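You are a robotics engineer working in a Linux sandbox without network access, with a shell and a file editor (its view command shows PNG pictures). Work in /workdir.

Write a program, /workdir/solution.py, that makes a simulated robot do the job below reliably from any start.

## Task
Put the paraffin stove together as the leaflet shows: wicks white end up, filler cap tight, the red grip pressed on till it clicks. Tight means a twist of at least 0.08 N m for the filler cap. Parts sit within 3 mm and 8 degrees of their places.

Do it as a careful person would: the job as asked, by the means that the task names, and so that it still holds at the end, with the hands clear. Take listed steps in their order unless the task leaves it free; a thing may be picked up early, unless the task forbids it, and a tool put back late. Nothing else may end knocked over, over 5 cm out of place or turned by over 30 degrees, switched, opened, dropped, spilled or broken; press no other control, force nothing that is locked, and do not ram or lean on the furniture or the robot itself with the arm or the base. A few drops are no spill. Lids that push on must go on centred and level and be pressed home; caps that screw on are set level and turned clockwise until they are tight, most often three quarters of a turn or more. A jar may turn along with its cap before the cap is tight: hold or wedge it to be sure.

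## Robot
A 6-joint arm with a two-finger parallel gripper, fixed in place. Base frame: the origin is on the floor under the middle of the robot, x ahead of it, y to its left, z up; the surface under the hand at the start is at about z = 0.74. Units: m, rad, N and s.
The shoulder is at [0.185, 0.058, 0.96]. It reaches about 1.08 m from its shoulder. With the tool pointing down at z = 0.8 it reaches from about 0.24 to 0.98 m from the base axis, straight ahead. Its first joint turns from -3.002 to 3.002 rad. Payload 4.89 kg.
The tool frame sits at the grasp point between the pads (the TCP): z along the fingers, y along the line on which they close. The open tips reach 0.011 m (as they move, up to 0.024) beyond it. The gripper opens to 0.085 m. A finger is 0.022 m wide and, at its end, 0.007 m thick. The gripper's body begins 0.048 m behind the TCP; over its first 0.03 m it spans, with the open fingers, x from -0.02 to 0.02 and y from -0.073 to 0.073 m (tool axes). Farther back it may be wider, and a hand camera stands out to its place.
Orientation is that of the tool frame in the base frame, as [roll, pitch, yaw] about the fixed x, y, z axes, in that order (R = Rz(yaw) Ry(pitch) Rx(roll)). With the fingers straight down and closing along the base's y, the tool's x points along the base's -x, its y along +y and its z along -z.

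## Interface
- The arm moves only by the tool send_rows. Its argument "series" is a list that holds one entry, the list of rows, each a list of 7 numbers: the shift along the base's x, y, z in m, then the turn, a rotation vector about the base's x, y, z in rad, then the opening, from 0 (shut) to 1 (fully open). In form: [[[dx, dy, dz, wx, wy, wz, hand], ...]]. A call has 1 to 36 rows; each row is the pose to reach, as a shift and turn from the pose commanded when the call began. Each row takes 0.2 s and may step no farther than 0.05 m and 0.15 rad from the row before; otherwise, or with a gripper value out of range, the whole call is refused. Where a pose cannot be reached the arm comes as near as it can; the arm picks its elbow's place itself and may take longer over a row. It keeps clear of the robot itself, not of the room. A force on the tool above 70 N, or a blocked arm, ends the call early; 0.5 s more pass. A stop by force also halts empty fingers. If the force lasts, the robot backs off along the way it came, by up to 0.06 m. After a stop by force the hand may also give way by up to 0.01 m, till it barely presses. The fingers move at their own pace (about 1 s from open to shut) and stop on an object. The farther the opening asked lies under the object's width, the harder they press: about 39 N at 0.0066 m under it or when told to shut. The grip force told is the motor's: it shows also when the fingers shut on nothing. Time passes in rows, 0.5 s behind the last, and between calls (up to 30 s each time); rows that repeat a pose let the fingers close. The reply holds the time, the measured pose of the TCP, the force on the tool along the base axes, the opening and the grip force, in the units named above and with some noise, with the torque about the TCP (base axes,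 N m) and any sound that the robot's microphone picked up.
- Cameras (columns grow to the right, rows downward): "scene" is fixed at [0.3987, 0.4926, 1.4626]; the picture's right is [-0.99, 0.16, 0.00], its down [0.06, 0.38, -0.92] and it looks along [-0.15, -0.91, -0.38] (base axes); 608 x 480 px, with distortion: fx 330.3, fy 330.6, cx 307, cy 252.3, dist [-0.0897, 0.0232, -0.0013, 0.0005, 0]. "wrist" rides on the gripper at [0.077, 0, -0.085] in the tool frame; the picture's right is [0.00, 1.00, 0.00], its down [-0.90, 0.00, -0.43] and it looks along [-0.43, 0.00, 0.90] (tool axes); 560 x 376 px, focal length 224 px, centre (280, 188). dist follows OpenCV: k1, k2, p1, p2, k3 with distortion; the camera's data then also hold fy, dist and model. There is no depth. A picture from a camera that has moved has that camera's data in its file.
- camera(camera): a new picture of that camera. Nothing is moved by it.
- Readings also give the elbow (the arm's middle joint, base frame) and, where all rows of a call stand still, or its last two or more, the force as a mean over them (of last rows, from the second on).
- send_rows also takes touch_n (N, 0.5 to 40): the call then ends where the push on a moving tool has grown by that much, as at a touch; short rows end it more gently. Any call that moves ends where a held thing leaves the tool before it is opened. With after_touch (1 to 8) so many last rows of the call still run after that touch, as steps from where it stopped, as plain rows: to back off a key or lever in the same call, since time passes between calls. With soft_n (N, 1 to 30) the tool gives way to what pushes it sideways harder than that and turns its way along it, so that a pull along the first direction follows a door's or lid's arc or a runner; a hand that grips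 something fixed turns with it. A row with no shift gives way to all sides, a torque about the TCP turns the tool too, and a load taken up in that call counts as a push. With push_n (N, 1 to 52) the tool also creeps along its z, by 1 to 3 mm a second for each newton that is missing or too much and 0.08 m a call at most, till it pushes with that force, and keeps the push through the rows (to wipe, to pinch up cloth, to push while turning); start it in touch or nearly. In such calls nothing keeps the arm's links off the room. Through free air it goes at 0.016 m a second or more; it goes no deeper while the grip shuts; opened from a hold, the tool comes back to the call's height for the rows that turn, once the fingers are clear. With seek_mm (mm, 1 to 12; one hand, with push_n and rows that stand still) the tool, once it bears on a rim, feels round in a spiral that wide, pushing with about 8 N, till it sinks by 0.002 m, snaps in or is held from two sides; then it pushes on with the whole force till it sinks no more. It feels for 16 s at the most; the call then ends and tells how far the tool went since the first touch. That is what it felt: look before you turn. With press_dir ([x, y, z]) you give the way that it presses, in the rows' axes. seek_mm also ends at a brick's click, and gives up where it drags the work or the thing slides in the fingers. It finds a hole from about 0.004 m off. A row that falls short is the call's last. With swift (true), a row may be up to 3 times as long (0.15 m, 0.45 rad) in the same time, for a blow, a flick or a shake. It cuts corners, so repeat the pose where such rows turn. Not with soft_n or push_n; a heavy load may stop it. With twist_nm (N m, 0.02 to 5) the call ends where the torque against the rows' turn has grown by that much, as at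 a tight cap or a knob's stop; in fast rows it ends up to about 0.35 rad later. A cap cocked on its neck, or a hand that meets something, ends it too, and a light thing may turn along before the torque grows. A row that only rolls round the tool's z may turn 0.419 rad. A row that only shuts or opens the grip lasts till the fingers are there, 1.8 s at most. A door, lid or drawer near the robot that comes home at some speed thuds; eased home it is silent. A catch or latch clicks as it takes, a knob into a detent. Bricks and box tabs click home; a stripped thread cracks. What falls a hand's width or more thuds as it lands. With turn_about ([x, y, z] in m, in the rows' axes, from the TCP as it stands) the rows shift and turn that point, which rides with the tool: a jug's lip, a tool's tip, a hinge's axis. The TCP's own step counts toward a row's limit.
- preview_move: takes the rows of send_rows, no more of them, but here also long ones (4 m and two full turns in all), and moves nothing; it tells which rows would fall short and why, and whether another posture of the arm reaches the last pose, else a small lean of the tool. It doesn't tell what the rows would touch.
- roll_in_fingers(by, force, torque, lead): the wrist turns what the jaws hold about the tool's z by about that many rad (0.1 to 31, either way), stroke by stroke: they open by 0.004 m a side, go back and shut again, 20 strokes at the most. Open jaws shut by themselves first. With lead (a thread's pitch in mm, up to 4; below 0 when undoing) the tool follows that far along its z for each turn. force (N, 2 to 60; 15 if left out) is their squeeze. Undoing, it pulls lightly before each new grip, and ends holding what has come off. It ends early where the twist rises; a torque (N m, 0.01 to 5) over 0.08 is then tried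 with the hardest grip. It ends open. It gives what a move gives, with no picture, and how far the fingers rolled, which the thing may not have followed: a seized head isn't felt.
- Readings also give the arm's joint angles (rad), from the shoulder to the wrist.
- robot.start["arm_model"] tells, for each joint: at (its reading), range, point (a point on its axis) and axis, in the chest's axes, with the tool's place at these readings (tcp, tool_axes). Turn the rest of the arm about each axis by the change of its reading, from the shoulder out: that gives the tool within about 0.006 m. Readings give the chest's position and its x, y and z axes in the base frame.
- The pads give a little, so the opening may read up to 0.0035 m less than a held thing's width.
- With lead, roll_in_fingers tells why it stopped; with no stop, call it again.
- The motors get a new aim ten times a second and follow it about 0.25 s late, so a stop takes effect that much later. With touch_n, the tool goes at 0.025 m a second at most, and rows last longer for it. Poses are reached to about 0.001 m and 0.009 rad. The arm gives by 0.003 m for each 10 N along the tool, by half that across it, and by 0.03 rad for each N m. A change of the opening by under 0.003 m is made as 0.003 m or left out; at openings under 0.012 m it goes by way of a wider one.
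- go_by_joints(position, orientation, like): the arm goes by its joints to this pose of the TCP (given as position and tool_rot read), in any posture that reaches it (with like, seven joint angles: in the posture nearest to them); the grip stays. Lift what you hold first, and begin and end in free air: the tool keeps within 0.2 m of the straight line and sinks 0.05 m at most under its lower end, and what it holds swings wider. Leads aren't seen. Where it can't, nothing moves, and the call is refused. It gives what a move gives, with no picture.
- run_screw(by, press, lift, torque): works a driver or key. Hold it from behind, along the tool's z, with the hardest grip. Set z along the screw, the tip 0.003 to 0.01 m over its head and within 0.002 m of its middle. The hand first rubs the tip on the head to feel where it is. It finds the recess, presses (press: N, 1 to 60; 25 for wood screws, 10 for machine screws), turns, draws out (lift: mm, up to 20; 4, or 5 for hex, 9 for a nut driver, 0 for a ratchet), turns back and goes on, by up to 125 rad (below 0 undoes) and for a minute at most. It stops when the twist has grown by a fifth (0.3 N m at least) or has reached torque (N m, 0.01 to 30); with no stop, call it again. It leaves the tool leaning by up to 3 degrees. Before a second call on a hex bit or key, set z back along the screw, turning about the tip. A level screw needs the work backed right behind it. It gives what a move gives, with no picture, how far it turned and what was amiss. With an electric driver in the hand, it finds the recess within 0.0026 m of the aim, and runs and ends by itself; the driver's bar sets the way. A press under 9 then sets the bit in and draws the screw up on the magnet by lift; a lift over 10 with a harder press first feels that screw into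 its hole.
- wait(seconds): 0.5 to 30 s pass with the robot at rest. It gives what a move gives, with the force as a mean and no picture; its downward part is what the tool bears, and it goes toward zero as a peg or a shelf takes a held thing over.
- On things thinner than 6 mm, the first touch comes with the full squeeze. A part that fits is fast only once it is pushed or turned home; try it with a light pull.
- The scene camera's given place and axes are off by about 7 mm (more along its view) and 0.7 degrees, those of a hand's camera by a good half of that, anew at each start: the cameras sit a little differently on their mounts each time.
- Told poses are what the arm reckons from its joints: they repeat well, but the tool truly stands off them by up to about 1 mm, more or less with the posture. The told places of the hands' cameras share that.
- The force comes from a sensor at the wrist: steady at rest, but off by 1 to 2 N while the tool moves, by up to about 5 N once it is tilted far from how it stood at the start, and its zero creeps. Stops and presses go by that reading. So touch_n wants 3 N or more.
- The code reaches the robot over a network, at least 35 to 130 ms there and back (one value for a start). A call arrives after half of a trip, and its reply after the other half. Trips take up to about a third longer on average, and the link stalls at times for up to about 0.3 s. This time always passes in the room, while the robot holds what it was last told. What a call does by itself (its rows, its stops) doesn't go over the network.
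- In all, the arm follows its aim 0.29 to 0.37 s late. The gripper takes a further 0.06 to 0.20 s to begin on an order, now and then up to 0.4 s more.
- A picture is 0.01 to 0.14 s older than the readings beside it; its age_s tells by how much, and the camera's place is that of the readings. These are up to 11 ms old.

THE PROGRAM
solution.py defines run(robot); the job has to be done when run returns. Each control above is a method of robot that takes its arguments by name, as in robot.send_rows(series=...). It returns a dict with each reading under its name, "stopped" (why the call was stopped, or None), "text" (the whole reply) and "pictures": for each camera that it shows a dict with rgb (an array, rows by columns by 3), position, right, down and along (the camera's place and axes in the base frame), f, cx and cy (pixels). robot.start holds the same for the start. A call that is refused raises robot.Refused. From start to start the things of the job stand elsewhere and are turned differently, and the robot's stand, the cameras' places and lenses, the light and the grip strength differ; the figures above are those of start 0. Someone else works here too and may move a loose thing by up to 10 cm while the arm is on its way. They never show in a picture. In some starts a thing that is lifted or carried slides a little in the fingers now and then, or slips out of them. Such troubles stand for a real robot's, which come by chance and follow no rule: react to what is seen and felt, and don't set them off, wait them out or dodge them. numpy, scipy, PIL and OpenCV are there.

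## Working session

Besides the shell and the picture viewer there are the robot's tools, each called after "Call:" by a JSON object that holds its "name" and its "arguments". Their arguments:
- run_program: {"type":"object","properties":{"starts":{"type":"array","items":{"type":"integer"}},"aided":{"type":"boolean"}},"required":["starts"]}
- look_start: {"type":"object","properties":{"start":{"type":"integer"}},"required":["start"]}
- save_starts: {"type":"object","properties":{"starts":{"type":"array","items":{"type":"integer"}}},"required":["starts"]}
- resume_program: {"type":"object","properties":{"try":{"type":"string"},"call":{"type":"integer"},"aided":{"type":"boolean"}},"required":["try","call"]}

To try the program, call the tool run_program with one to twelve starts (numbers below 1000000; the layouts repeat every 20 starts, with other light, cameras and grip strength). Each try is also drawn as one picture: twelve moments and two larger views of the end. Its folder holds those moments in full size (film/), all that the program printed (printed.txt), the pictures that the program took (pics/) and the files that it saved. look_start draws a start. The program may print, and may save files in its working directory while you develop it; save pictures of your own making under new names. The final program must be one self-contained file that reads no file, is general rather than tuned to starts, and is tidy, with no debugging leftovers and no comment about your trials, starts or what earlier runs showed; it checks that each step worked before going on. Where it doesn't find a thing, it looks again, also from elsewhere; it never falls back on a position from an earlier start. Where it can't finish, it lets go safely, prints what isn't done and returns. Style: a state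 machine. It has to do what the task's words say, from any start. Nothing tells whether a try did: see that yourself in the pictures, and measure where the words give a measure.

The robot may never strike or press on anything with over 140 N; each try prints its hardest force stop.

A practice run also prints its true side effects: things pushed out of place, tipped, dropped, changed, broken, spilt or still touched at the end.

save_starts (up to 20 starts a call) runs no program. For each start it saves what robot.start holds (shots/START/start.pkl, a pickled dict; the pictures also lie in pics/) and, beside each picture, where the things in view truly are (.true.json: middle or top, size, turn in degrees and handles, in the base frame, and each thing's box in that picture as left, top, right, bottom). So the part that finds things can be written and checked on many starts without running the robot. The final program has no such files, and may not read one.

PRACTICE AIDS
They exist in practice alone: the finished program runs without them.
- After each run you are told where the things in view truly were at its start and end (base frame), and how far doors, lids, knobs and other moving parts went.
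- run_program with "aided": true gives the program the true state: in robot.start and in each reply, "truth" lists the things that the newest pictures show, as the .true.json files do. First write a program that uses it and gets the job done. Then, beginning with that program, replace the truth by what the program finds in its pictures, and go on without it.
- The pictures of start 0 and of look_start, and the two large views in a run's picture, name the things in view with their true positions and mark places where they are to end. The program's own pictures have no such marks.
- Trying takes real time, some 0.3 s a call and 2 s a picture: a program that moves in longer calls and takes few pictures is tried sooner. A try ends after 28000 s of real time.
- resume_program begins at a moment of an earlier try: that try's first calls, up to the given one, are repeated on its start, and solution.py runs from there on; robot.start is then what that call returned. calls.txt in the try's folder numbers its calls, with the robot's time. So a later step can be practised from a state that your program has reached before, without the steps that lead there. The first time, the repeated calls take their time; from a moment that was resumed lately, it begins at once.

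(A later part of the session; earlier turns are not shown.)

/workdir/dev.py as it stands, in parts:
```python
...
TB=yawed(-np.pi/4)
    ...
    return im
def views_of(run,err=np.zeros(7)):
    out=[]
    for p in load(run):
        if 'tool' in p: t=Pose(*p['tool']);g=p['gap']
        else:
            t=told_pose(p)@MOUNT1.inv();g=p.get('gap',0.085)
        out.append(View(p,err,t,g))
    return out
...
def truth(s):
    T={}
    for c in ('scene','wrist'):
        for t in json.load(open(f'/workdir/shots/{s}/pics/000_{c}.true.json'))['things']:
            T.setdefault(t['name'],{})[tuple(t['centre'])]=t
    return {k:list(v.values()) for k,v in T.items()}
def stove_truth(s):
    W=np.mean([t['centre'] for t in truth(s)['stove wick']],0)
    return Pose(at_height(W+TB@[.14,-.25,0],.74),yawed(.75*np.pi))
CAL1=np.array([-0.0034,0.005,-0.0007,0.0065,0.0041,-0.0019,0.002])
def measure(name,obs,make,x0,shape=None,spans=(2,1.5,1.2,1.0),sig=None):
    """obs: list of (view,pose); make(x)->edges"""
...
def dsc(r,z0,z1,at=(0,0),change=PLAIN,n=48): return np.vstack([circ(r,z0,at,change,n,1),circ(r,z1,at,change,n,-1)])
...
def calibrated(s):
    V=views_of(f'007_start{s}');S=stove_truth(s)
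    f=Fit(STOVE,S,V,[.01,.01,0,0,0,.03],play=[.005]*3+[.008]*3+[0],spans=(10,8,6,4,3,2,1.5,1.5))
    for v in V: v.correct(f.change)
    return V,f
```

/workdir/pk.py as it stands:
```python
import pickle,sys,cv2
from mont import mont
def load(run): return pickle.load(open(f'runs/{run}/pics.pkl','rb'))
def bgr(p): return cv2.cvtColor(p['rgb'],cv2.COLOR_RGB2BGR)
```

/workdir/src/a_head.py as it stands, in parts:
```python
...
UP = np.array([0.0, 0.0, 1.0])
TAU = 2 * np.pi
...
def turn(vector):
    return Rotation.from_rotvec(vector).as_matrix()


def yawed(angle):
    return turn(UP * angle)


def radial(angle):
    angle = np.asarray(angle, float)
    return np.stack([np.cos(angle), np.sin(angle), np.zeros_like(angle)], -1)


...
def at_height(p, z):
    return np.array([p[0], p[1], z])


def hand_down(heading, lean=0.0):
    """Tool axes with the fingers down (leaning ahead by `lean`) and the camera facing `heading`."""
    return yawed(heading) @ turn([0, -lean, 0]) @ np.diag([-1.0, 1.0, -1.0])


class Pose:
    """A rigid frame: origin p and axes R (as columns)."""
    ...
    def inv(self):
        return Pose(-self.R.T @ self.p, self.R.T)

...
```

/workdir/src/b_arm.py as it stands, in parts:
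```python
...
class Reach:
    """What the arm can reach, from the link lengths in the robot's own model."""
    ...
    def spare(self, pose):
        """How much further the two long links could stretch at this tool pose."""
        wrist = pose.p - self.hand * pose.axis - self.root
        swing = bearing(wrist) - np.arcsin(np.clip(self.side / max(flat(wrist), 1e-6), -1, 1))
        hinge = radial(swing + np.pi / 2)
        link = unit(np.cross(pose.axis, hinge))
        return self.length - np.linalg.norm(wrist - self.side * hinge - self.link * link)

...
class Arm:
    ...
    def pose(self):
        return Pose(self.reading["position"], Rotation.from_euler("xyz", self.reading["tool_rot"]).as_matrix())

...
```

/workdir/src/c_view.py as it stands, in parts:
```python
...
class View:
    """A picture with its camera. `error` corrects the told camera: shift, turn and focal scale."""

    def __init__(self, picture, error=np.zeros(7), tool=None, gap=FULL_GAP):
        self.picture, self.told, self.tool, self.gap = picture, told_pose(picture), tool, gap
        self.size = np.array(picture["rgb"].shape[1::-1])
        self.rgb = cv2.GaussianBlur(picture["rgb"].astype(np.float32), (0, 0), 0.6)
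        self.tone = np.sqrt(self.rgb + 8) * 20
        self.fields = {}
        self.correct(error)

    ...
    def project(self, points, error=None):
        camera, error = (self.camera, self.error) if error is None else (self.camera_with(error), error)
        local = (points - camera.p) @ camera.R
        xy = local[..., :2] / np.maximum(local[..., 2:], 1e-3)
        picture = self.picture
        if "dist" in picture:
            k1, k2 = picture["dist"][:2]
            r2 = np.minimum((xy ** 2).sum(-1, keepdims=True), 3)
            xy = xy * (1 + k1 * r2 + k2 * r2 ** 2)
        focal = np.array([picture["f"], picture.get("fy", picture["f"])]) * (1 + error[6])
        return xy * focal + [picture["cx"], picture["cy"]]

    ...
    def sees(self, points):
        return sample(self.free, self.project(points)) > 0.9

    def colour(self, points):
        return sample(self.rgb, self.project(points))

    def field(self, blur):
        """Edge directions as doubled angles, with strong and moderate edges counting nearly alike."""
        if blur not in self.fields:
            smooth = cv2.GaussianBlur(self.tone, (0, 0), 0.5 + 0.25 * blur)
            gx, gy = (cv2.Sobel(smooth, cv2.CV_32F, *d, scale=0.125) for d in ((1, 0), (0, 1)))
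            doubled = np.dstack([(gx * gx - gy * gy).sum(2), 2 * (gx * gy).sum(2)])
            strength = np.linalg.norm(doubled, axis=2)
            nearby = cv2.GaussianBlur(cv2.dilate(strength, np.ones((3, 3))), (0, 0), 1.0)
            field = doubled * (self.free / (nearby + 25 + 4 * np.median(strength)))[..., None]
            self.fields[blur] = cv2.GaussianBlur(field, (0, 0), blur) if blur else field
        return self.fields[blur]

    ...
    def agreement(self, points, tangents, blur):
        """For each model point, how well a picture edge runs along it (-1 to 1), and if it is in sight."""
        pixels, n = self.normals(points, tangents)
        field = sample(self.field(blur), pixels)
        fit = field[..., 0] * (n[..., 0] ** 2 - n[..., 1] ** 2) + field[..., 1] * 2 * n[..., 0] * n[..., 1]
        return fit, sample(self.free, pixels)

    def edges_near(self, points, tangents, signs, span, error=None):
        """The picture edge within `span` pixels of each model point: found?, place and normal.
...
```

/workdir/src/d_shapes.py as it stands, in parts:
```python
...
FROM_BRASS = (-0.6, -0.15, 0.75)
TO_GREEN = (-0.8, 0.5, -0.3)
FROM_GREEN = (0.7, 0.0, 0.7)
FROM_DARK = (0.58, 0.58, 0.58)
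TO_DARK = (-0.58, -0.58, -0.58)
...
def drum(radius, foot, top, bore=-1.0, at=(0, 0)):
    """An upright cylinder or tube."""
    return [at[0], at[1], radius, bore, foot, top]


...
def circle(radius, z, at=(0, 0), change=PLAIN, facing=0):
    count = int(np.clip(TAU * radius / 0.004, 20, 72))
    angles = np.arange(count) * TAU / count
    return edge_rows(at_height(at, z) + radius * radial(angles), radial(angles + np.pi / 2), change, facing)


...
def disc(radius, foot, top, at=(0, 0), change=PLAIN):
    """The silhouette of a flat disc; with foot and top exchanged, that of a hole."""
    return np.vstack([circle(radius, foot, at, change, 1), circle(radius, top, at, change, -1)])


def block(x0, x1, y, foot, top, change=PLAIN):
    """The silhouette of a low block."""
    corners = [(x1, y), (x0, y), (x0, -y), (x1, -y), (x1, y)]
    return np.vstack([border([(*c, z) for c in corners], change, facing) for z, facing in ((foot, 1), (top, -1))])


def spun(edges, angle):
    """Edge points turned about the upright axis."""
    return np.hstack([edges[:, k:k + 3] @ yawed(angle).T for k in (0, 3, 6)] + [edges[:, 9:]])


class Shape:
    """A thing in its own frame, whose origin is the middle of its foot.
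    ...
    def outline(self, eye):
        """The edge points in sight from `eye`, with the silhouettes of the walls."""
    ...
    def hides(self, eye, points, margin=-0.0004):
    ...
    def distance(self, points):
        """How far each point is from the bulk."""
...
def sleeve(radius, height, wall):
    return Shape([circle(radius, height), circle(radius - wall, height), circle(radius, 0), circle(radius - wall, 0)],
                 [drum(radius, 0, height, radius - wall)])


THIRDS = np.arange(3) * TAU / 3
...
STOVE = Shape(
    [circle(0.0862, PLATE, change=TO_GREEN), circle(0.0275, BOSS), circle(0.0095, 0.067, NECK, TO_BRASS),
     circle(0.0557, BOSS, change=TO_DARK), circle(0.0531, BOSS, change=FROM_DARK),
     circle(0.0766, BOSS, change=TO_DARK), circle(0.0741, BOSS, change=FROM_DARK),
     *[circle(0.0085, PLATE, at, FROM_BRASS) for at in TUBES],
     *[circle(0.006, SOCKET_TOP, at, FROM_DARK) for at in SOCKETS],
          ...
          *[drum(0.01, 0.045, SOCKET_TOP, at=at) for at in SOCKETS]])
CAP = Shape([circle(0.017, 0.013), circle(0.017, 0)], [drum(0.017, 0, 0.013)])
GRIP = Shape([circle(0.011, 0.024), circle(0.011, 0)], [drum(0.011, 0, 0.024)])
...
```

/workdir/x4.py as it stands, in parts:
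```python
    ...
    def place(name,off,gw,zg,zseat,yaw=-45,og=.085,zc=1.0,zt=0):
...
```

View /workdir/v/a.png

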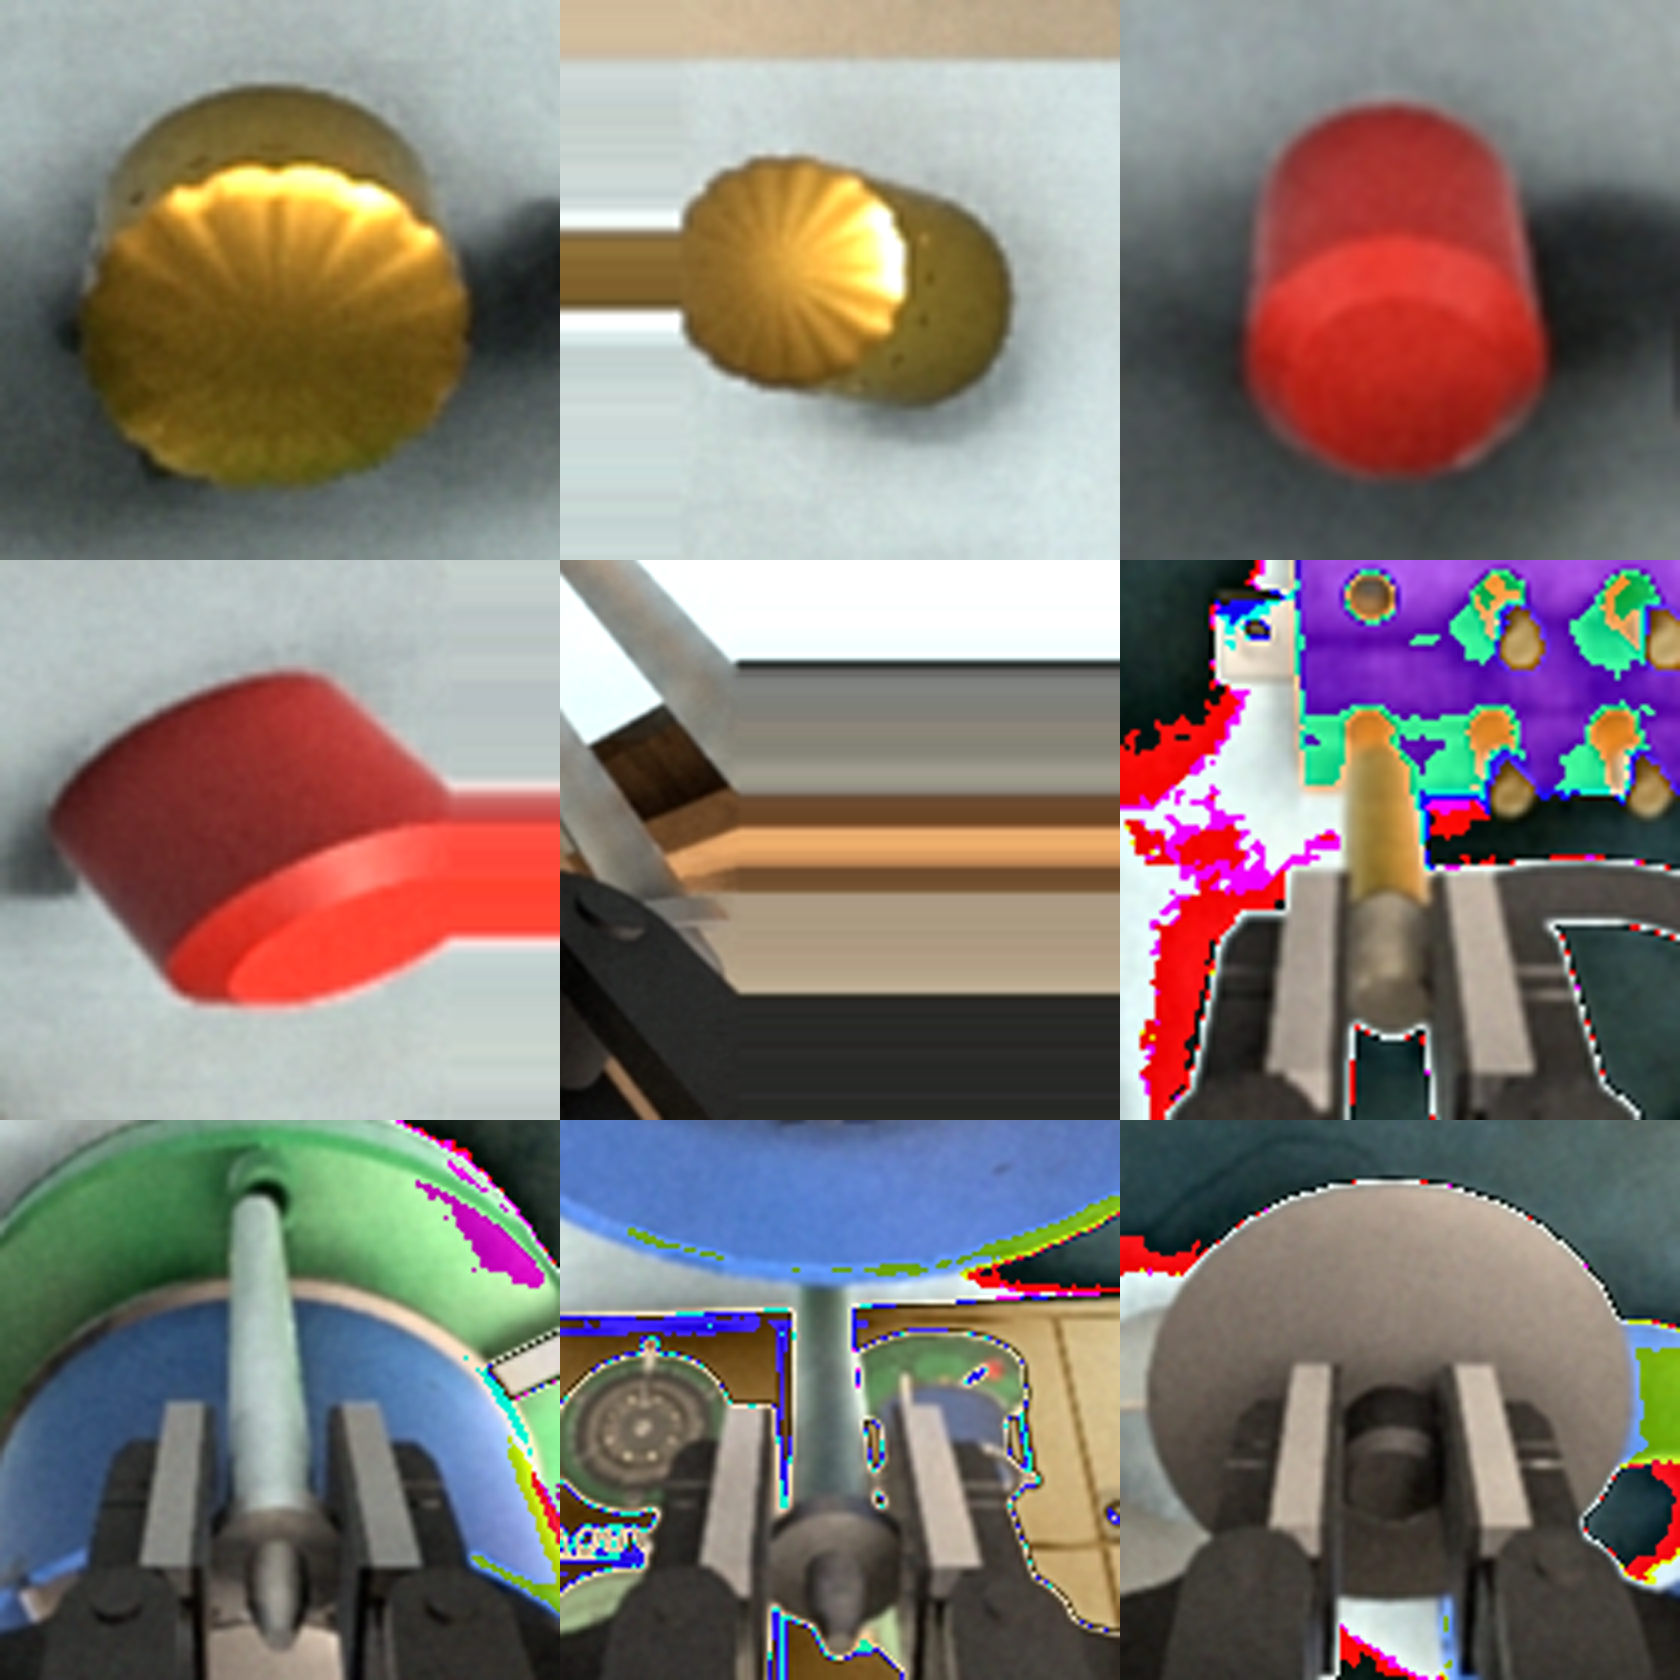

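```bash
cd /workdir; python3 - <<'EOF'
s=open('src/d_shapes.py').read()
a=s.index('CAP = Shape')
s=s[:a]+'''CAP = Shape([disc(0.0165, 0, 0.015, change=FROM_BRASS)], [drum(0.0165, 0, 0.015)])
GRIP = Shape([disc(0.011, 0, 0.0215, change=FROM_RED)], [drum(0.011, 0, 0.0215)], [drum(0.008, 0.0215, 0.024)])
WICK = Shape([circle(0.0047, 0.0587, facing=-1), circle(0.0053, 0.044, change=FROM_WHITE, facing=1),
              circle(0.005, 0.001, facing=1)], [drum(0.0053, 0.002, 0.058)])
SMALL_SLEEVE = sleeve(0.033, 0.075, 0.003)
LARGE_SLEEVE = sleeve(0.0608, 0.08, 0.0028)
SHIELD = sleeve(0.0818, 0.0975, 0.002)
SPREADER = Shape([disc(0.0367, 0.006, 0.009), circle(0.0072, 0.025, facing=-1)], [drum(0.0075, 0.009, 0.025)],
                 [drum(0.0367, 0.006, 0.009), drum(0.028, 0, 0.006)])
POST = Shape([disc(0.0088, 0.135, 0.14), circle(0.0045, 0.001, facing=1)],
             [drum(0.0052, 0.002, 0.135), drum(0.003, 0.14, 0.148)],
             [drum(0.0088, 0.135, 0.14), drum(0.0015, 0.148, 0.152)])
EYES = 0.103 * radial(THIRDS + np.pi)
RING = Shape(
    [disc(0.0941, 0, 0.0035), disc(0.0765, 0.0035, 0.0005), *[disc(0.0107, 0.001, 0.007, at) for at in EYES],
     *[disc(0.0048, 0.006, 0.002, at) for at in EYES],
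     *[spun(block(0.041, 0.075, 0.001, 0.004, 0.021), angle) for angle in THIRDS]],
    bulk=[drum(0.094, 0, 0.0035, 0.0765), *[drum(0.0107, 0, 0.007, 0.0048, at) for at in EYES],
          *[drum(0.001, 0.004, 0.021, at=r * radial(a)) for a in THIRDS for r in np.arange(0.042, 0.094, 0.005)]])


def rack(length, width, height, holes):
    """A wooden block; the drums that stand for it leave the holes' room free."""
    return Shape([block(-length / 2, length / 2, width / 2, 0, height, FROM_BRASS),
                  *[circle(0.0062, height, at, FROM_DARK, 1) for at in holes]],
                 bulk=[drum(0.02, 0, height, at=(x, y)) for x in np.linspace(-1, 1, 6) * (length / 2 - 0.02)
                       for y in np.linspace(-1, 1, 2) * (width / 2 - 0.02)])


WICK_HOLES = np.array([(x, y, 0) for y in (-0.017, 0.017) for x in (-0.045, -0.015, 0.015, 0.045)])
POST_HOLES = np.array([(x, 0, 0) for x in (-0.036, 0, 0.036)])
WICK_RACK = rack(0.124, 0.067, 0.022, WICK_HOLES)
POST_RACK = rack(0.109, 0.04, 0.03, POST_HOLES)
'''
s=s.replace("TO_GREEN =","FROM_RED = (-0.6, 0.55, 0.55)\nFROM_WHITE = (0.1, -0.3, -0.95)\nTO_GREEN =").replace("FROM_GREEN = (0.7, 0.0, 0.7)\n","")
open('src/d_shapes.py','w').write(s)
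EOF
cat > t7.py <<'EOF'
exec(open('dev.py').read())
def tint(v,pts,ref):
    c=np.log((v.colour(pts)+6)/(ref+6));return np.stack([c[...,0]-c[...,1],c[...,2]-c[...,1],c[...,1]],-1)
def ringpts(r,z,n=16): return radial(np.arange(n)*TAU/n)*r+[0,0,z]
stats={}
def add(n,v,pts,ref):
    k=v.sees(pts)
    if k.mean()>.7: stats.setdefault(n,[]).append(np.percentile(tint(v,pts[k],ref),[15,50,85],axis=0))
capobs=[];gripobs=[]
for s in (4,5,6,7,10,19):
    V,f=calibrated(s);T=truth(s);S=f.pose
    xs=np.arange(-.2,.2,.004);ys=np.arange(-.5,.5,.004);G=np.stack(np.meshgrid(xs,ys),-1).reshape(-1,2);G=S.p+np.c_[G,0*G[:,0]]@TB.T
    for v in V:
        c=v.colour(G[v.sees(G)]);c=c[(c[:,2]>c[:,0])&(c[:,2]<1.6*c[:,0])&(c[:,1]>50)];ref=np.median(c,0);v.ref=ref
        add('table',v,G[::7][v.sees(G[::7])],ref)
        for n,pts in (('small pierced sleeve',np.r_[ringpts(.03,.03),ringpts(.03,.055)]),('large pierced sleeve',np.r_[ringpts(.059,.03),ringpts(.059,.055)]),('heat shield',np.r_[ringpts(.08,.03),ringpts(.08,.07)]),('flame spreader',ringpts(.025,.008))):
            add(n,v,at_height(T[n][0]['centre'],.74)+pts,ref)
        add('white',v,np.array([at_height(t['centre'],.794) for t in T['stove wick']]),ref)
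        add('wickbrass',v,np.array([at_height(t['centre'],.773) for t in T['stove wick']]),ref)
        add('post',v,np.array([at_height(t['centre'],z) for t in T['stove post'] for z in (.8,.83,.86)]),ref)
        W=Pose(at_height(np.mean([t['centre'] for t in T['stove wick']],0),.74),yawed(np.pi/4))
        add('rack',v,W([(x,y,.02) for x in np.linspace(-.055,.055,9) for y in (-.028,0,.028)]),ref)
        add('tank',v,S(ringpts(.11,.04)),ref);add('plate',v,S(ringpts(.066,.09)),ref)
    print(s,[np.round(v.ref) for v in V[:4]])
    for n,sh,z,fn,ob in (('cap',CAP,.752,lambda t:-t[:,1]-2*np.maximum(t[:,0]-.6,0),capobs),('grip',GRIP,.755,lambda t:t[:,0],gripobs)):
        sc=np.zeros(len(G));cnt=np.zeros(len(G))
        for v in V[:3]:
            pts=G+[0,0,z-.74];k=v.sees(pts)
            sc+=k*np.min([fn(tint(v,pts+d,v.ref)) for d in ringpts(.008 if n=='cap' else .004,0,6)],0);cnt+=k
        p=G[np.argmax(sc/(cnt+.3))];g=Fit(sh,Pose(p),V,[.005,.005,0,0,0,0]);print(n,TB.T@(g.pose.p-S.p),g.support)
        if g.support>.5:
            ob+=[(v,g.pose) for v in V]
            for v in V: add(n,v,g.pose(ringpts(sh.radius*.55,sh.height*.6)),v.ref)
for n,a in stats.items():
    a=np.array(a);print(f'{n:22s}',len(a),'median range',np.round(a[:,1].min(0),2),np.round(a[:,1].max(0),2),' 15%',np.round(np.percentile(a[:,0],20,axis=0),2),' 85%',np.round(np.percentile(a[:,2],80,axis=0),2))
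CAL,ST,P=pickle.load(open('v/p1.pkl','rb'));ST=Pose(*ST)
A=views_of('004_start1',CAL);B=views_of('005_start1',CAL)
def spot(v,px,z):
    d=v.camera.R@[(px[0]-280)/224.2,(px[1]-188)/224.2,1];return v.camera.p+d*(z-v.camera.p[2])/d[2]
for n,sh,vs,px,ob,ch in (('cap',CAP,[B[4],B[5],A[0],A[9],A[10],A[12]],(286,183),capobs,FROM_BRASS),('grip',GRIP,[B[12],B[13],A[0],A[9],A[18],A[19],A[3],A[2]],(286,181),gripobs,FROM_RED)):
    g=Fit(sh,Pose(at_height(spot(vs[0],px,.75),.74)),vs,[.005,.005,0,0,0,0],spans=(8,5,3,2,1.5));print(n,g.support)
    measure(n,[(v,g.pose) for v in vs],lambda x:dsc(x[0],x[1],x[2],x[3:],ch),[sh.radius,0,sh.walls[0,5],0,0],spans=(3,2,1.5,1))
    measure(n,ob,lambda x:dsc(x[0],x[1],x[2],change=ch),[sh.radius,0,sh.walls[0,5]],spans=(3,2,1.5,1))
EOF
python3 t7.py
```

```text
4 [array([170., 191., 190.], dtype=float32), array([151., 171., 170.], dtype=float32), array([135., 153., 152.], dtype=float32), array([172., 193., 191.], dtype=float32)]
cap [-0.1418 -0.1831  0.    ] 0.864
grip [-0.199  -0.1689  0.    ] 0.3103448275862069
5 [array([133., 151., 152.], dtype=float32), array([122., 139., 141.], dtype=float32), array([112., 129., 130.], dtype=float32), array([123., 140., 141.], dtype=float32)]
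cap [-0.1839 -0.0114  0.    ] 0.7818181818181819
grip [-0.0766  0.15    0.    ] 0.8685258964143426
6 [array([139., 159., 157.], dtype=float32), array([142., 163., 162.], dtype=float32), array([124., 144., 144.], dtype=float32), array([153., 175., 173.], dtype=float32)]
cap [-0.1703 -0.1865  0.    ] 0.6904761904761905
grip [-0.0187 -0.2995  0.    ] 0.5873015873015873
7 [array([141., 156., 153.], dtype=float32), array([149., 168., 166.], dtype=float32), array([116., 131., 128.], dtype=float32), array([132., 148., 145.], dtype=float32)]
cap [-0.0651 -0.2193  0.    ] 0.672514619883041
grip [-0.1164 -0.213   0.    ] 0.7207792207792207
10 [array([148., 162., 164.], dtype=float32), array([156., 173., 176.], dtype=float32), array([125., 140., 143.], dtype=float32), array([141., 156., 159.], dtype=float32)]
cap [-0.1949 -0.0083  0.    ] 0.8247422680412371
grip [-0.1758  0.1323  0.    ] 0.96
19 [array([130., 143., 143.], dtype=float32), array([149., 165., 166.], dtype=float32), array([115., 128., 128.], dtype=float32), array([135., 149., 149.], dtype=float32)]
cap [-0.034   0.4066  0.    ] 0.2714285714285714
grip [-0.1597  0.2742  0.    ] 0.2727272727272727
table                  48 median range [-0.01 -0.03 -0.65] [ 0.03  0.   -0.04]  15% [-0.35 -0.17 -1.05]  85% [0.18 0.05 0.17]
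small pierced sleeve   24 median range [ 0.06 -0.11 -1.04] [ 0.11 -0.07 -0.6 ]  15% [ 0.03 -0.13 -1.2 ]  85% [ 0.16 -0.05 -0.35]
large pierced sleeve   7 median range [ 0.05 -0.08 -0.71] [ 0.09 -0.04 -0.47]  15% [-0.   -0.1  -0.93]  85% [ 0.13 -0.01 -0.22]
heat shield            24 median range [-0.41  0.3  -1.01] [-0.18  0.46 -0.49]  15% [-0.47  0.22 -1.11]  85% [-0.13  0.5  -0.49]
flame spreader         11 median range [ 0.14 -0.1  -0.82] [ 0.16 -0.07 -0.48]  15% [ 0.13 -0.09 -0.91]  85% [ 0.16 -0.06 -0.46]
white                  8 median range [ 0.1  -0.17  0.03] [ 0.16 -0.11  0.42]  15% [ 0.12 -0.17  0.14]  85% [ 0.16 -0.12  0.36]
wickbrass              8 median range [ 0.16 -1.18 -0.85] [ 0.54 -0.16  0.27]  15% [ 0.21 -1.27 -0.84]  85% [ 0.55 -0.25 -0.2 ]
rack                   7 median range [ 0.28 -0.38 -0.03] [ 0.3  -0.36  0.12]  15% [ 0.24 -0.39 -0.12]  85% [ 0.29 -0.33  0.2 ]
tank                   48 median range [-0.54 -0.46 -0.78] [ 0.14 -0.15 -0.37]  15% [-0.64 -0.51 -1.12]  85% [ 0.19 -0.13 -0.14]
plate                  44 median range [ 0.17 -0.16 -0.85] [ 0.2  -0.13 -0.26]  15% [ 0.17 -0.16 -0.86]  85% [ 0.2  -0.13 -0.19]
post                   6 median range [ 0.17 -0.19 -0.32] [ 0.21 -0.13 -0.25]  15% [ 0.12 -0.26 -0.37]  85% [ 0.25 -0.04  0.27]
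cap                    18 median range [ 0.19 -0.99 -0.75] [ 0.4  -0.35  0.33]  15% [ 0.13 -1.   -0.69]  85% [ 0.38 -0.44  0.46]
grip                   16 median range [ 0.63 -0.19 -1.53] [ 1.29 -0.09 -0.12]  15% [ 0.88 -0.21 -1.18]  85% [ 1.31 -0.1  -0.34]
cap 0.74
cap            [15.87  0.23 16.25  0.04  0.65] med 0.30 sup 0.62 270
cap            [15.96  0.45 15.26] med 0.29 sup 0.73 869
grip 0.5942028985507246
grip           [10.79  1.02 20.21  0.22  0.08] med 0.25 sup 0.77 375
grip           [10.38 -0.2  21.4 ] med 0.25 sup 0.73 832
```

```bash
cd /workdir; cat > t8.py <<'EOF'
exec(open('dev.py').read())
for s in range(20):
    st=pickle.load(open(f'shots/{s}/start.pkl','rb'));R=Reach(st);T=truth(s)
    if len(T.get('stove wick',[]))<8: print(s,'wicks',len(T.get('stove wick',[])));continue
    S=stove_truth(s)
    sp=lambda p,z:'%4.0f'%(1000*R.spare(Pose(at_height(p,z),hand_down(0))))
    g=lambda n,z:sp(T[n][-1]['centre'],z) if n in T else '   -'
    print('%2d'%s,np.round(R.root,3),'neck',sp(S(NECK),.825),sp(S(NECK),.86),'stove',sp(S.p,.93),sp(S.p,1.03),'back',sp(S(SOCKETS[0]),.935),sp(S(SOCKETS[0]),.97),sp(S(SOCKETS[0]),1.09),'post',g('stove post',.88),g('stove post',.93),'large',g('large pierced sleeve',.82),'shield',g('heat shield',.84),'small',g('small pierced sleeve',.81),'spr',g('flame spreader',.77),'ring',g('pot ring',.77))
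EOF
python3 t8.py
```

```text
 0 [ 0.06 -0.    0.96] neck  178  171 stove  229  186 back  128  116   65 post  153  139 large   55 shield   70 small  263 spr  172 ring  141
 1 [0.06 0.   0.96] neck  167  160 stove  226  183 back  126  114   62 post  177  163 large   23 shield   82 small  238 spr  204 ring  217
 2 [0.06 0.   0.96] neck  185  178 stove  228  185 back  127  116   64 post  125  112 large  131 shield   73 small  325 spr  224 ring  100
 3 [0.06 0.   0.96] neck  189  182 stove  215  173 back  116  105   54 post   65   53 large  155 shield  174 small  333 spr  378 ring   79
 4 [ 0.06 -0.    0.96] neck  239  231 stove  270  224 back  171  158  104 post  134  120 large  140 shield  166 small  348 spr  443 ring   97
 5 [0.06 0.   0.96] neck   20   15 stove   82   47 back  -20  -29  -73 post   44   32 large  -83 shield  -64 small  103 spr   80 ring    3
 6 [0.06 0.   0.96] neck   88   83 stove  121   84 back   21   10  -35 post  -13  -24 large   87 shield   47 small  239 spr  253 ring   54
 7 [0.06 0.   0.96] neck  128  122 stove  181  141 back   80   69   20 post  110   97 large  134 shield  -67 small  157 spr  253 ring  132
 8 [ 0.06 -0.    0.96] neck   79   73 stove  133   95 back   31   21  -25 post   67   54 large  -78 shield    3 small  137 spr  219 ring   53
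 9 [0.06 0.   0.96] neck  177  171 stove  228  185 back  128  116   65 post  153  139 large   66 shield  102 small  251 spr  368 ring  168
10 [0.06 0.   0.96] neck  188  182 stove  223  180 back  123  112   60 post   96   83 large  233 shield  129 small   79 spr  414 ring   67
11 [0.06 0.   0.96] neck  139  132 stove  168  129 back   69   58   10 post   26   15 large  183 shield    3 small  193 spr  306 ring   39
12 [0.06 0.   0.96] neck   89   83 stove  121   84 back   21   10  -35 post  -13  -24 large   81 shield   41 small  319 spr  246 ring  -25
13 [ 0.06 -0.    0.96] neck   79   73 stove  133   95 back   31   21  -25 post   67   54 large   60 shield    2 small  184 spr  234 ring   65
14 [0.06 0.   0.96] neck  118  112 stove  178  138 back   77   66   18 post  133  120 large  -46 shield   29 small  258 spr  233 ring   62
15 [ 0.06 -0.    0.96] neck  188  182 stove  223  180 back  123  112   60 post   96   83 large  123 shield   55 small  257 spr  308 ring  158
16 [0.06 0.   0.96] neck  138  132 stove  176  136 back   75   64   16 post   57   45 large  104 shield   42 small  250 spr  218 ring   48
17 [ 0.06 -0.    0.96] neck  167  160 stove  226  183 back  126  114   63 post  177  163 large  -26 shield   75 small  300 spr  252 ring  144
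18 [0.06 0.   0.96] neck   85   79 stove  132   95 back   31   20  -26 post   43   31 large  130 shield  -45 small  126 spr  165 ring  -25
19 [0.06 0.   0.96] neck  118  112 stove  178  138 back   77   66   18 post  133  120 large  100 shield  -39 small  166 spr  241 ring  146
```

```bash
cd /workdir; python3 - <<'EOF'
s=open('src/d_shapes.py').read()
s=s.replace("CAP = Shape([disc(0.0165, 0, 0.015, change=FROM_BRASS)], [drum(0.0165, 0, 0.015)])","CAP = Shape([disc(0.016, 0, 0.0158, change=FROM_BRASS)], [drum(0.016, 0, 0.0158)])")
s=s.replace("GRIP = Shape([disc(0.011, 0, 0.0215, change=FROM_RED)], [drum(0.011, 0, 0.0215)], [drum(0.008, 0.0215, 0.024)])","GRIP = Shape([disc(0.0107, 0.0005, 0.021, change=FROM_RED)], [drum(0.0107, 0, 0.021)], [drum(0.008, 0.021, 0.024)])")
s+='''

# ---------------------------------------------------------------- kinds of things

def hoop(radius, *heights, count=6):
    return np.vstack([radius * radial((np.arange(count) + k / 2) * TAU / count) + UP * z
                      for k, z in enumerate(heights)])


class Kind:
    """How a kind of thing looks and how it is handled.

    `skin` are points within it, and `tint` bounds their colour (see View.tints). `period` is the turn that
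    maps it onto itself, 0 if it is round. The pads take it across `width`, `out` from its axis, with their
    tips at the height `tips`. It goes `entry` deep into its seat and is set down with the force `push`.
    """

    def __init__(self, name, shape, skin, tint, period=0.0, width=0.0, out=0.0, tips=0.0, entry=0.0, push=8.0):
        self.name, self.shape, self.skin, self.tint, self.period = name, shape, skin, np.array(tint), period
        self.width, self.out, self.tips, self.entry, self.push = width, out, tips, entry, push

    def likeness(self, tints):
        beyond = np.maximum(np.maximum(self.tint[:, 0] - tints, tints - self.tint[:, 1]), 0)
        return np.exp(-0.5 * ((beyond / [0.03, 0.04, 0.2]) ** 2).sum(-1))


WOOD = [(0.2, 0.45), (-0.6, -0.25), (-0.7, 0.4)]
GREY = [(0.055, 0.2), (-0.17, -0.02), (-1.5, -0.2)]
TANK = Kind("stove", STOVE, hoop(0.113, 0.035, 0.035), [(-0.9, -0.15), (-0.7, -0.15), (-1.6, 0.2)], TAU)
WICK_STAND = Kind("wick rack", WICK_RACK, hoop(0.026, 0.018, 0.012), WOOD, np.pi)
POST_STAND = Kind("post rack", POST_RACK, hoop(0.016, 0.025, 0.012), WOOD, np.pi)
FILLER_CAP = Kind("filler cap", CAP, hoop(0.009, 0.012), [(0.1, 0.6), (-1.8, -0.42), (-1.5, 0.6)],
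                  width=0.0335, tips=0.004, entry=0.011, push=6)
LEVER_GRIP = Kind("red grip", GRIP, hoop(0.005, 0.014), [(0.55, 2.0), (-0.4, 0.1), (-2.2, 0.2)],
                  width=0.0218, tips=0.006, entry=0.014, push=14)
STOVE_WICK = Kind("wick", WICK, hoop(0.002, 0.053), [(0.06, 0.25), (-0.3, -0.05), (-0.9, 0.7)],
                  width=0.0105, tips=0.044, entry=0.035, push=12)
SMALL = Kind("small sleeve", SMALL_SLEEVE, hoop(0.03, 0.03, 0.06), GREY, width=0.066, tips=0.048, entry=0.006)
FLAME_SPREADER = Kind("flame spreader", SPREADER, hoop(0.026, 0.008, 0.008), GREY,
                      width=0.015, tips=0.0115, entry=0.006, push=6)
LARGE = Kind("large sleeve", LARGE_SLEEVE, hoop(0.058, 0.03, 0.06), GREY,
             width=0.003, out=0.0594, tips=0.058, entry=0.006)
HEAT_SHIELD = Kind("heat shield", SHIELD, hoop(0.079, 0.03, 0.07), [(-0.7, -0.12), (0.2, 0.7), (-1.8, 0.2)],
                   width=0.003, out=0.0808, tips=0.075, entry=0.006)
STOVE_POST = Kind("post", POST, hoop(0.002, 0.07, 0.12), [(0.0, 0.3), (-0.3, 0.05), (-1.2, 0.7)],
                  width=0.0175, tips=0.117, entry=0.021, push=10)
POT_RING = Kind("pot ring", RING, hoop(0.085, 0.002, 0.002), [(0.04, 0.3), (-0.2, 0.02), (-2.5, -0.8)], TAU / 3,
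                width=0.002, out=0.054, tips=0.004, entry=0.012)
'''
open('src/d_shapes.py','w').write(s)

s=open('src/c_view.py').read()
s=s.replace('''    def field(self, blur):''','''    def tints(self, points, table):
        """Colours against the table's, as logarithms: red over green, blue over green, brightness."""
        ratio = np.log((self.colour(points) + 6) / (table + 6))
        return ratio[..., [0, 2, 1]] - ratio[..., 1:2] * [1, 1, 0]

    def table_colour(self):
        """The commonest of the cool colours in sight."""
        colours = self.rgb[self.free > 0] + 6
        colours = colours[(colours[:, 2] > 0.95 * colours[:, 0]) & (colours[:, 1] > 60)]
        cells = np.round(np.log(colours[:, ::2] / colours[:, 1:2]) / 0.025) @ [1, 1000]
        values, counts = np.unique(cells, return_counts=True)
        return np.median(colours[cells == values[counts.argmax()]], 0) - 6

    def field(self, blur):''')
s=s.replace('"""A picture with its camera. `error` corrects the told camera: shift, turn and focal scale."""','"""A picture with its camera. `error` corrects the told camera by a shift and a turn."""')
s=s.replace("error=np.zeros(7), tool","error=np.zeros(6), tool").replace(''' * (1 + error[6])''','')
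open('src/c_view.py','w').write(s)
EOF
cat > src/e_fit.py <<'EOF'


# ---------------------------------------------------------------- fitting shapes to pictures

def unhidden(points, view, others):
    """Which points the view can see; `others` are (shape, pose) pairs that may hide them."""
    clear = view.sees(points)
    for shape, pose in others:
        back = pose.inv()
        clear[clear] &= ~shape.hides(back(view.camera.p), back(points[clear]))
    return clear


def in_sight(shape, pose, view, others=()):
    edges = shape.outline(pose.inv()(view.camera.p))
    return edges[unhidden(pose(edges[:, :3]), view, others)]


class Fit:
    """The pose that lays a shape's edges onto those in the pictures.

    `slack` says how far the pose may be off (shift and turn, in `frame`), and `play` how far the camera
    may be. `support` is the share of the `count` edge points in sight that the pictures bear out.
    """

    def __init__(self, shape, pose, views, slack, others=(), frame=None, play=np.zeros(6), spans=(5, 3, 2, 1.5)):
        self.shape, self.views, self.frame = shape, views, frame or Pose(pose.p)
        self.local = self.frame.inv() @ pose
        self.scale = np.concatenate([slack, play])
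        self.state = np.zeros(12)
        for span in spans:
            self.match(span, others)
            self.solve(span)
        self.pose, self.change = self.unpack(self.state)
        self.support = float((abs(self.misses(self.state)) < 0.9).sum() / max(self.count, 12))

    def unpack(self, state):
        step = state * self.scale
        return self.frame @ Pose(step[:3], turn(step[3:6])) @ self.local, step[6:]

    def match(self, span, others):
        self.pairs, self.count = [], 0
        pose, change = self.unpack(self.state)
        for view in self.views:
            edges = in_sight(self.shape, pose, view, others)
            if len(edges):
                found, places, normals = view.edges_near(pose(edges[:, :3]), edges[:, 3:6] @ pose.R.T,
                                                         edges[:, 9:], span, view.error + change)
                self.pairs.append((view, edges[found, :3], places[found], normals[found]))
                self.count += len(edges)

    def misses(self, state):
        pose, change = self.unpack(state)
        return np.concatenate([[]] + [((view.project(pose(points), view.error + change) - places) * normals).sum(1)
                                      for view, points, places, normals in self.pairs])

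    def solve(self, span):
        """One step of robust least squares, with the slack as the prior."""
        free = np.flatnonzero(self.scale)
        misses = self.misses(self.state)
        slopes = np.stack([(self.misses(self.state + 0.01 * np.eye(12)[k]) - misses) / 0.01 for k in free], 1)
        step = np.zeros(len(free))
        for width in np.linspace(0.5, 0.25, 6) * span:
            weights = 1.5 / (1 + ((misses + slopes @ step) / width) ** 2)
            normal = slopes.T @ (slopes * weights[:, None]) + np.eye(len(free))
            step = -np.linalg.solve(normal, slopes.T @ (weights * misses) + self.state[free])
        self.state[free] += step


def colour_match(kind, pose, views, table, others=()):
    """How well the pictures show the kind's colour at this pose, from 0 to 1."""
    points = pose(kind.skin)
    values = np.concatenate([kind.likeness(view.tints(points, table))[unhidden(points, view, others)]
                             for view in views])
    return float(values.sum() / max(len(values), 3))


def likely_spots(kind, view, table, centre, span):
    """Upright poses round `centre` at which colour and edges suggest the kind, the best first."""
    steps = np.arange(-span, span, 0.004)
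    spots = centre + np.stack([*np.meshgrid(steps, steps), np.zeros((len(steps),) * 2)], -1).reshape(-1, 3)
    spots = spots[view.sees(spots + kind.skin[0]) | view.sees(spots + kind.skin[3])]
    skin = spots[:, None] + kind.skin
    seen = view.sees(skin)
    colour = (kind.likeness(view.tints(skin, table)) * seen).sum(1) / np.maximum(seen.sum(1), 0.6 * len(kind.skin))
    keep = np.argsort(-colour)[:min(600 if kind.period else 3000, (colour > 0.3).sum())]
    spots, colour = spots[keep], colour[keep]
    angles = np.arange(0, kind.period, 0.1) if kind.period else np.zeros(1)
    scores = np.zeros((len(angles), len(spots)))
    for row, angle in zip(scores, angles):
        edges = spun(kind.shape.edges[::1 + len(kind.shape.edges) // 150], angle)
        points = spots[:, None] + edges[:, :3]
        fit, seen = view.agreement(points, edges[:, 3:6], 2)
        seen *= ((view.camera.p - points) * edges[:, 6:9]).sum(2) >= 0
        row[:] = colour ** 0.5 * (fit * seen).sum(1) / (seen.sum(1) + 0.1 * len(edges))
    best, poses = scores.max(0), []
    while len(poses) < 3 and len(best) and best.max() > 0.04:
        k = best.argmax()
        poses.append(Pose(spots[k], yawed(angles[scores[:, k].argmax()])))
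        best[np.linalg.norm(spots - spots[k], axis=1) < 0.012] = 0
    return poses


def search(kind, views, table, centre, span, others=()):
    """Where the kind stands upright, within `span` of `centre`: a Fit, or None."""
    best, merit = None, 0.0
    for view in views:
        for pose in likely_spots(kind, view, table, centre, span):
            fit = Fit(kind.shape, pose, views, [0.006, 0.006, 0, 0, 0, 0.1 * bool(kind.period)], others)
            colour = colour_match(kind, fit.pose, views, table, others)
            free = all(shape.distance(place.inv()(fit.pose(kind.skin))).min() > 0 for shape, place in others)
            if free and fit.support > 0.45 and colour > 0.4 and fit.support * colour ** 0.3 > merit:
                best, merit = fit, fit.support * colour ** 0.3
    return best
EOF
sed -i 's/,0.002\])$/])/; s/np.zeros(7)/np.zeros(6)/; s/\[.008\]\*3+\[0\]/[.008]*3/' dev.py; tail -c 300 dev.py; grep CAL1= dev.py
cat > t9.py <<'EOF'
exec(open('dev.py').read())
for s in (4,5,6,7,10,19):
    V=views_of(f'007_start{s}');T=truth(s);S=stove_truth(s)
    t=time.time();table=V[0].table_colour()
    f=search(TANK,V[:1],table,S.p+[.03,.02,0],.25)
    print(s,table,'stove',f and (np.round((f.pose.p-S.p)*1000),round(f.pose.yaw-S.yaw,3),round(f.support,2)),round(time.time()-t,1))
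    V,f=calibrated(s);others=[(STOVE,f.pose)]
    W={'wick rack':np.mean([t['centre'] for t in T['stove wick']],0),'post rack':np.mean([t['centre'] for t in T['stove post']],0)}
    for k,n in ((HEAT_SHIELD,'heat shield'),(LARGE,'large pierced sleeve'),(SMALL,'small pierced sleeve'),(WICK_STAND,0),(POST_STAND,0),(POT_RING,'pot ring'),(FLAME_SPREADER,'flame spreader'),(FILLER_CAP,0),(LEVER_GRIP,0)):
        t=time.time();g=search(k,V[:3],table,f.pose.p,.62,others)
        c=W.get(k.name,T[n][0]['centre'] if n else f.pose.p)
        print('   ',k.name,g and (np.round((g.pose.p-c)[:2]*1000),round(np.degrees(g.pose.yaw)),round(g.support,2),round(colour_match(k,g.pose,V[:3],table,others),2),g.count),round(time.time()-t,1))
        if g: others.append((k.shape,g.pose))
EOF
python3 t9.py
```

```text
([seg((*c[i],z),(*c[i+1],z),change,n,f) for i in range(4) for z,f in ((z0,1),(z1,-1))])
def calibrated(s):
    V=views_of(f'007_start{s}');S=stove_truth(s)
    f=Fit(STOVE,S,V,[.01,.01,0,0,0,.03],play=[.005]*3+[.008]*3,spans=(10,8,6,4,3,2,1.5,1.5))
    for v in V: v.correct(f.change)
    return V,f
CAL1=np.array([-0.0034,0.005,-0.0007,0.0065,0.0041,-0.0019])
4 [172.1505 195.5777 195.4367] stove (array([-4., -2.,  0.]), -0.002, 0.89) 0.3
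    heat shield (array([ 1., -2.]), 0, 0.82, 1.0, 551) 0.6
    large sleeve (array([ 0., -1.]), 0, 0.9, 0.98, 422) 0.6
    small sleeve (array([ 0., -2.]), 0, 0.93, 0.92, 378) 0.5
    wick rack (array([ 0., -1.]), 45, 0.79, 0.75, 291) 1.2
    post rack (array([ 0., -1.]), 135, 0.84, 0.95, 211) 1.1
    pot ring (array([-7.,  5.]), 15, 0.97, 1.0, 637) 1.6
    flame spreader (array([ 1., -1.]), 0, 0.91, 1.0, 104) 0.6
    filler cap (array([-229.,  -29.]), 0, 0.89, 0.99, 70) 0.3
    red grip (array([-267.,   18.]), 0, 1.0, 1.0, 19) 0.2
5 [135.1815 153.2869 153.9405] stove (array([-1., -1.,  0.]), -0.001, 0.95) 0.4
    heat shield (array([-2., -1.]), 0, 0.82, 0.99, 493) 0.6
    large sleeve (array([-2.,  1.]), 0, 0.82, 0.91, 375) 0.7
    small sleeve (array([-2., -0.]), 0, 0.89, 0.95, 374) 0.5
    wick rack (array([-2., -0.]), 45, 0.77, 0.76, 348) 1.2
    post rack (array([-1., -1.]), 135, 0.82, 0.95, 211) 1.1
    pot ring (array([-7.,  8.]), 1, 0.97, 1.0, 716) 1.6
    flame spreader (array([-2.,  1.]), 0, 0.9, 1.0, 133) 0.7
    filler cap (array([-138.,  122.]), 0, 0.92, 1.0, 100) 0.4
    red grip (array([ 52., 160.]), 0, 0.98, 1.0, 101) 0.3
6 [147.5696 172.2449 172.5216] stove (array([ 4., -4.,  0.]), -0.002, 0.85) 0.3
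    heat shield (array([ 2., -1.]), 0, 0.73, 0.94, 632) 0.7
    large sleeve (array([2., 0.]), 0, 0.82, 1.0, 342) 0.7
    small sleeve (array([ 2., -1.]), 0, 0.86, 0.93, 405) 0.5
    wick rack (array([ 1., -0.]), 45, 0.67, 0.82, 335) 1.3
    post rack (array([2., 0.]), 135, 0.83, 1.0, 187) 1.2
    pot ring (array([-7.,  6.]), 22, 0.96, 1.0, 604) 1.6
    flame spreader (array([2., 1.]), 0, 0.79, 1.0, 159) 0.7
    filler cap (array([-252.,  -12.]), 0, 0.79, 1.0, 53) 0.3
    red grip (array([-224., -198.]), 0, 0.85, 1.0, 68) 0.3
7 [145.8094 165.5493 165.0043] stove (array([-2., -1.,  0.]), -0.001, 0.79) 0.3
    heat shield (array([-0.,  1.]), 0, 0.76, 0.95, 486) 0.5
    large sleeve (array([-1.,  2.]), 0, 0.87, 0.88, 310) 0.6
    small sleeve (array([0., 1.]), 0, 0.75, 0.96, 376) 0.5
    wick rack (array([-0.,  2.]), 45, 0.74, 0.89, 304) 1.2
    post rack (array([-0.,  2.]), 135, 0.79, 0.96, 193) 1.1
    pot ring (array([-9.,  8.]), 20, 0.95, 1.0, 608) 1.6
    flame spreader (array([0., 2.]), 0, 0.83, 1.0, 155) 0.6
    filler cap (array([-201., -108.]), 0, 0.78, 1.0, 74) 0.3
    red grip (array([-232.,  -68.]), 0, 0.94, 1.0, 68) 0.2
10 [162.2103 180.8349 184.7907] stove (array([-3.,  0.,  0.]), -0.003, 0.58) 0.3
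    heat shield (array([-1., -2.]), 0, 0.85, 0.96, 548) 0.6
    large sleeve (array([-2., -1.]), 0, 0.93, 0.79, 309) 0.6
    small sleeve (array([-2., -0.]), 0, 0.86, 0.96, 441) 0.5
    wick rack (array([-2., -0.]), 45, 0.81, 0.68, 281) 1.1
    post rack (array([-2., -0.]), 135, 0.83, 0.95, 211) 0.9
    pot ring (array([-10.,  -7.]), 99, 0.98, 1.0, 668) 1.4
    flame spreader (array([-1., -0.]), 0, 0.95, 1.0, 94) 0.6
    filler cap (array([-144.,  133.]), 0, 0.83, 0.83, 29) 0.3
    red grip (array([-31., 218.]), 0, 1.0, 1.0, 34) 0.2
19 [126.2582 140.109  140.6043] stove (array([-4., -1.,  0.]), 0.006, 0.56) 0.3
    heat shield (array([-0., -0.]), 0, 0.74, 0.99, 494) 0.5
    large sleeve (array([-1.,  0.]), 0, 0.86, 0.89, 320) 0.6
    small sleeve (array([-1.,  0.]), 0, 0.85, 0.99, 377) 0.5
    wick rack (array([-1.,  1.]), 45, 0.83, 0.84, 233) 1.5
    post rack (array([-1.,  1.]), 135, 0.83, 0.96, 169) 1.3
    pot ring (array([-9.,  8.]), 17, 0.97, 1.0, 611) 1.5
    flame spreader (array([-1.,  1.]), 0, 0.91, 1.0, 158) 0.7
    filler cap (array([394., 547.]), 0, 0.62, 1.0, 37) 0.3
    red grip None 0.1
```

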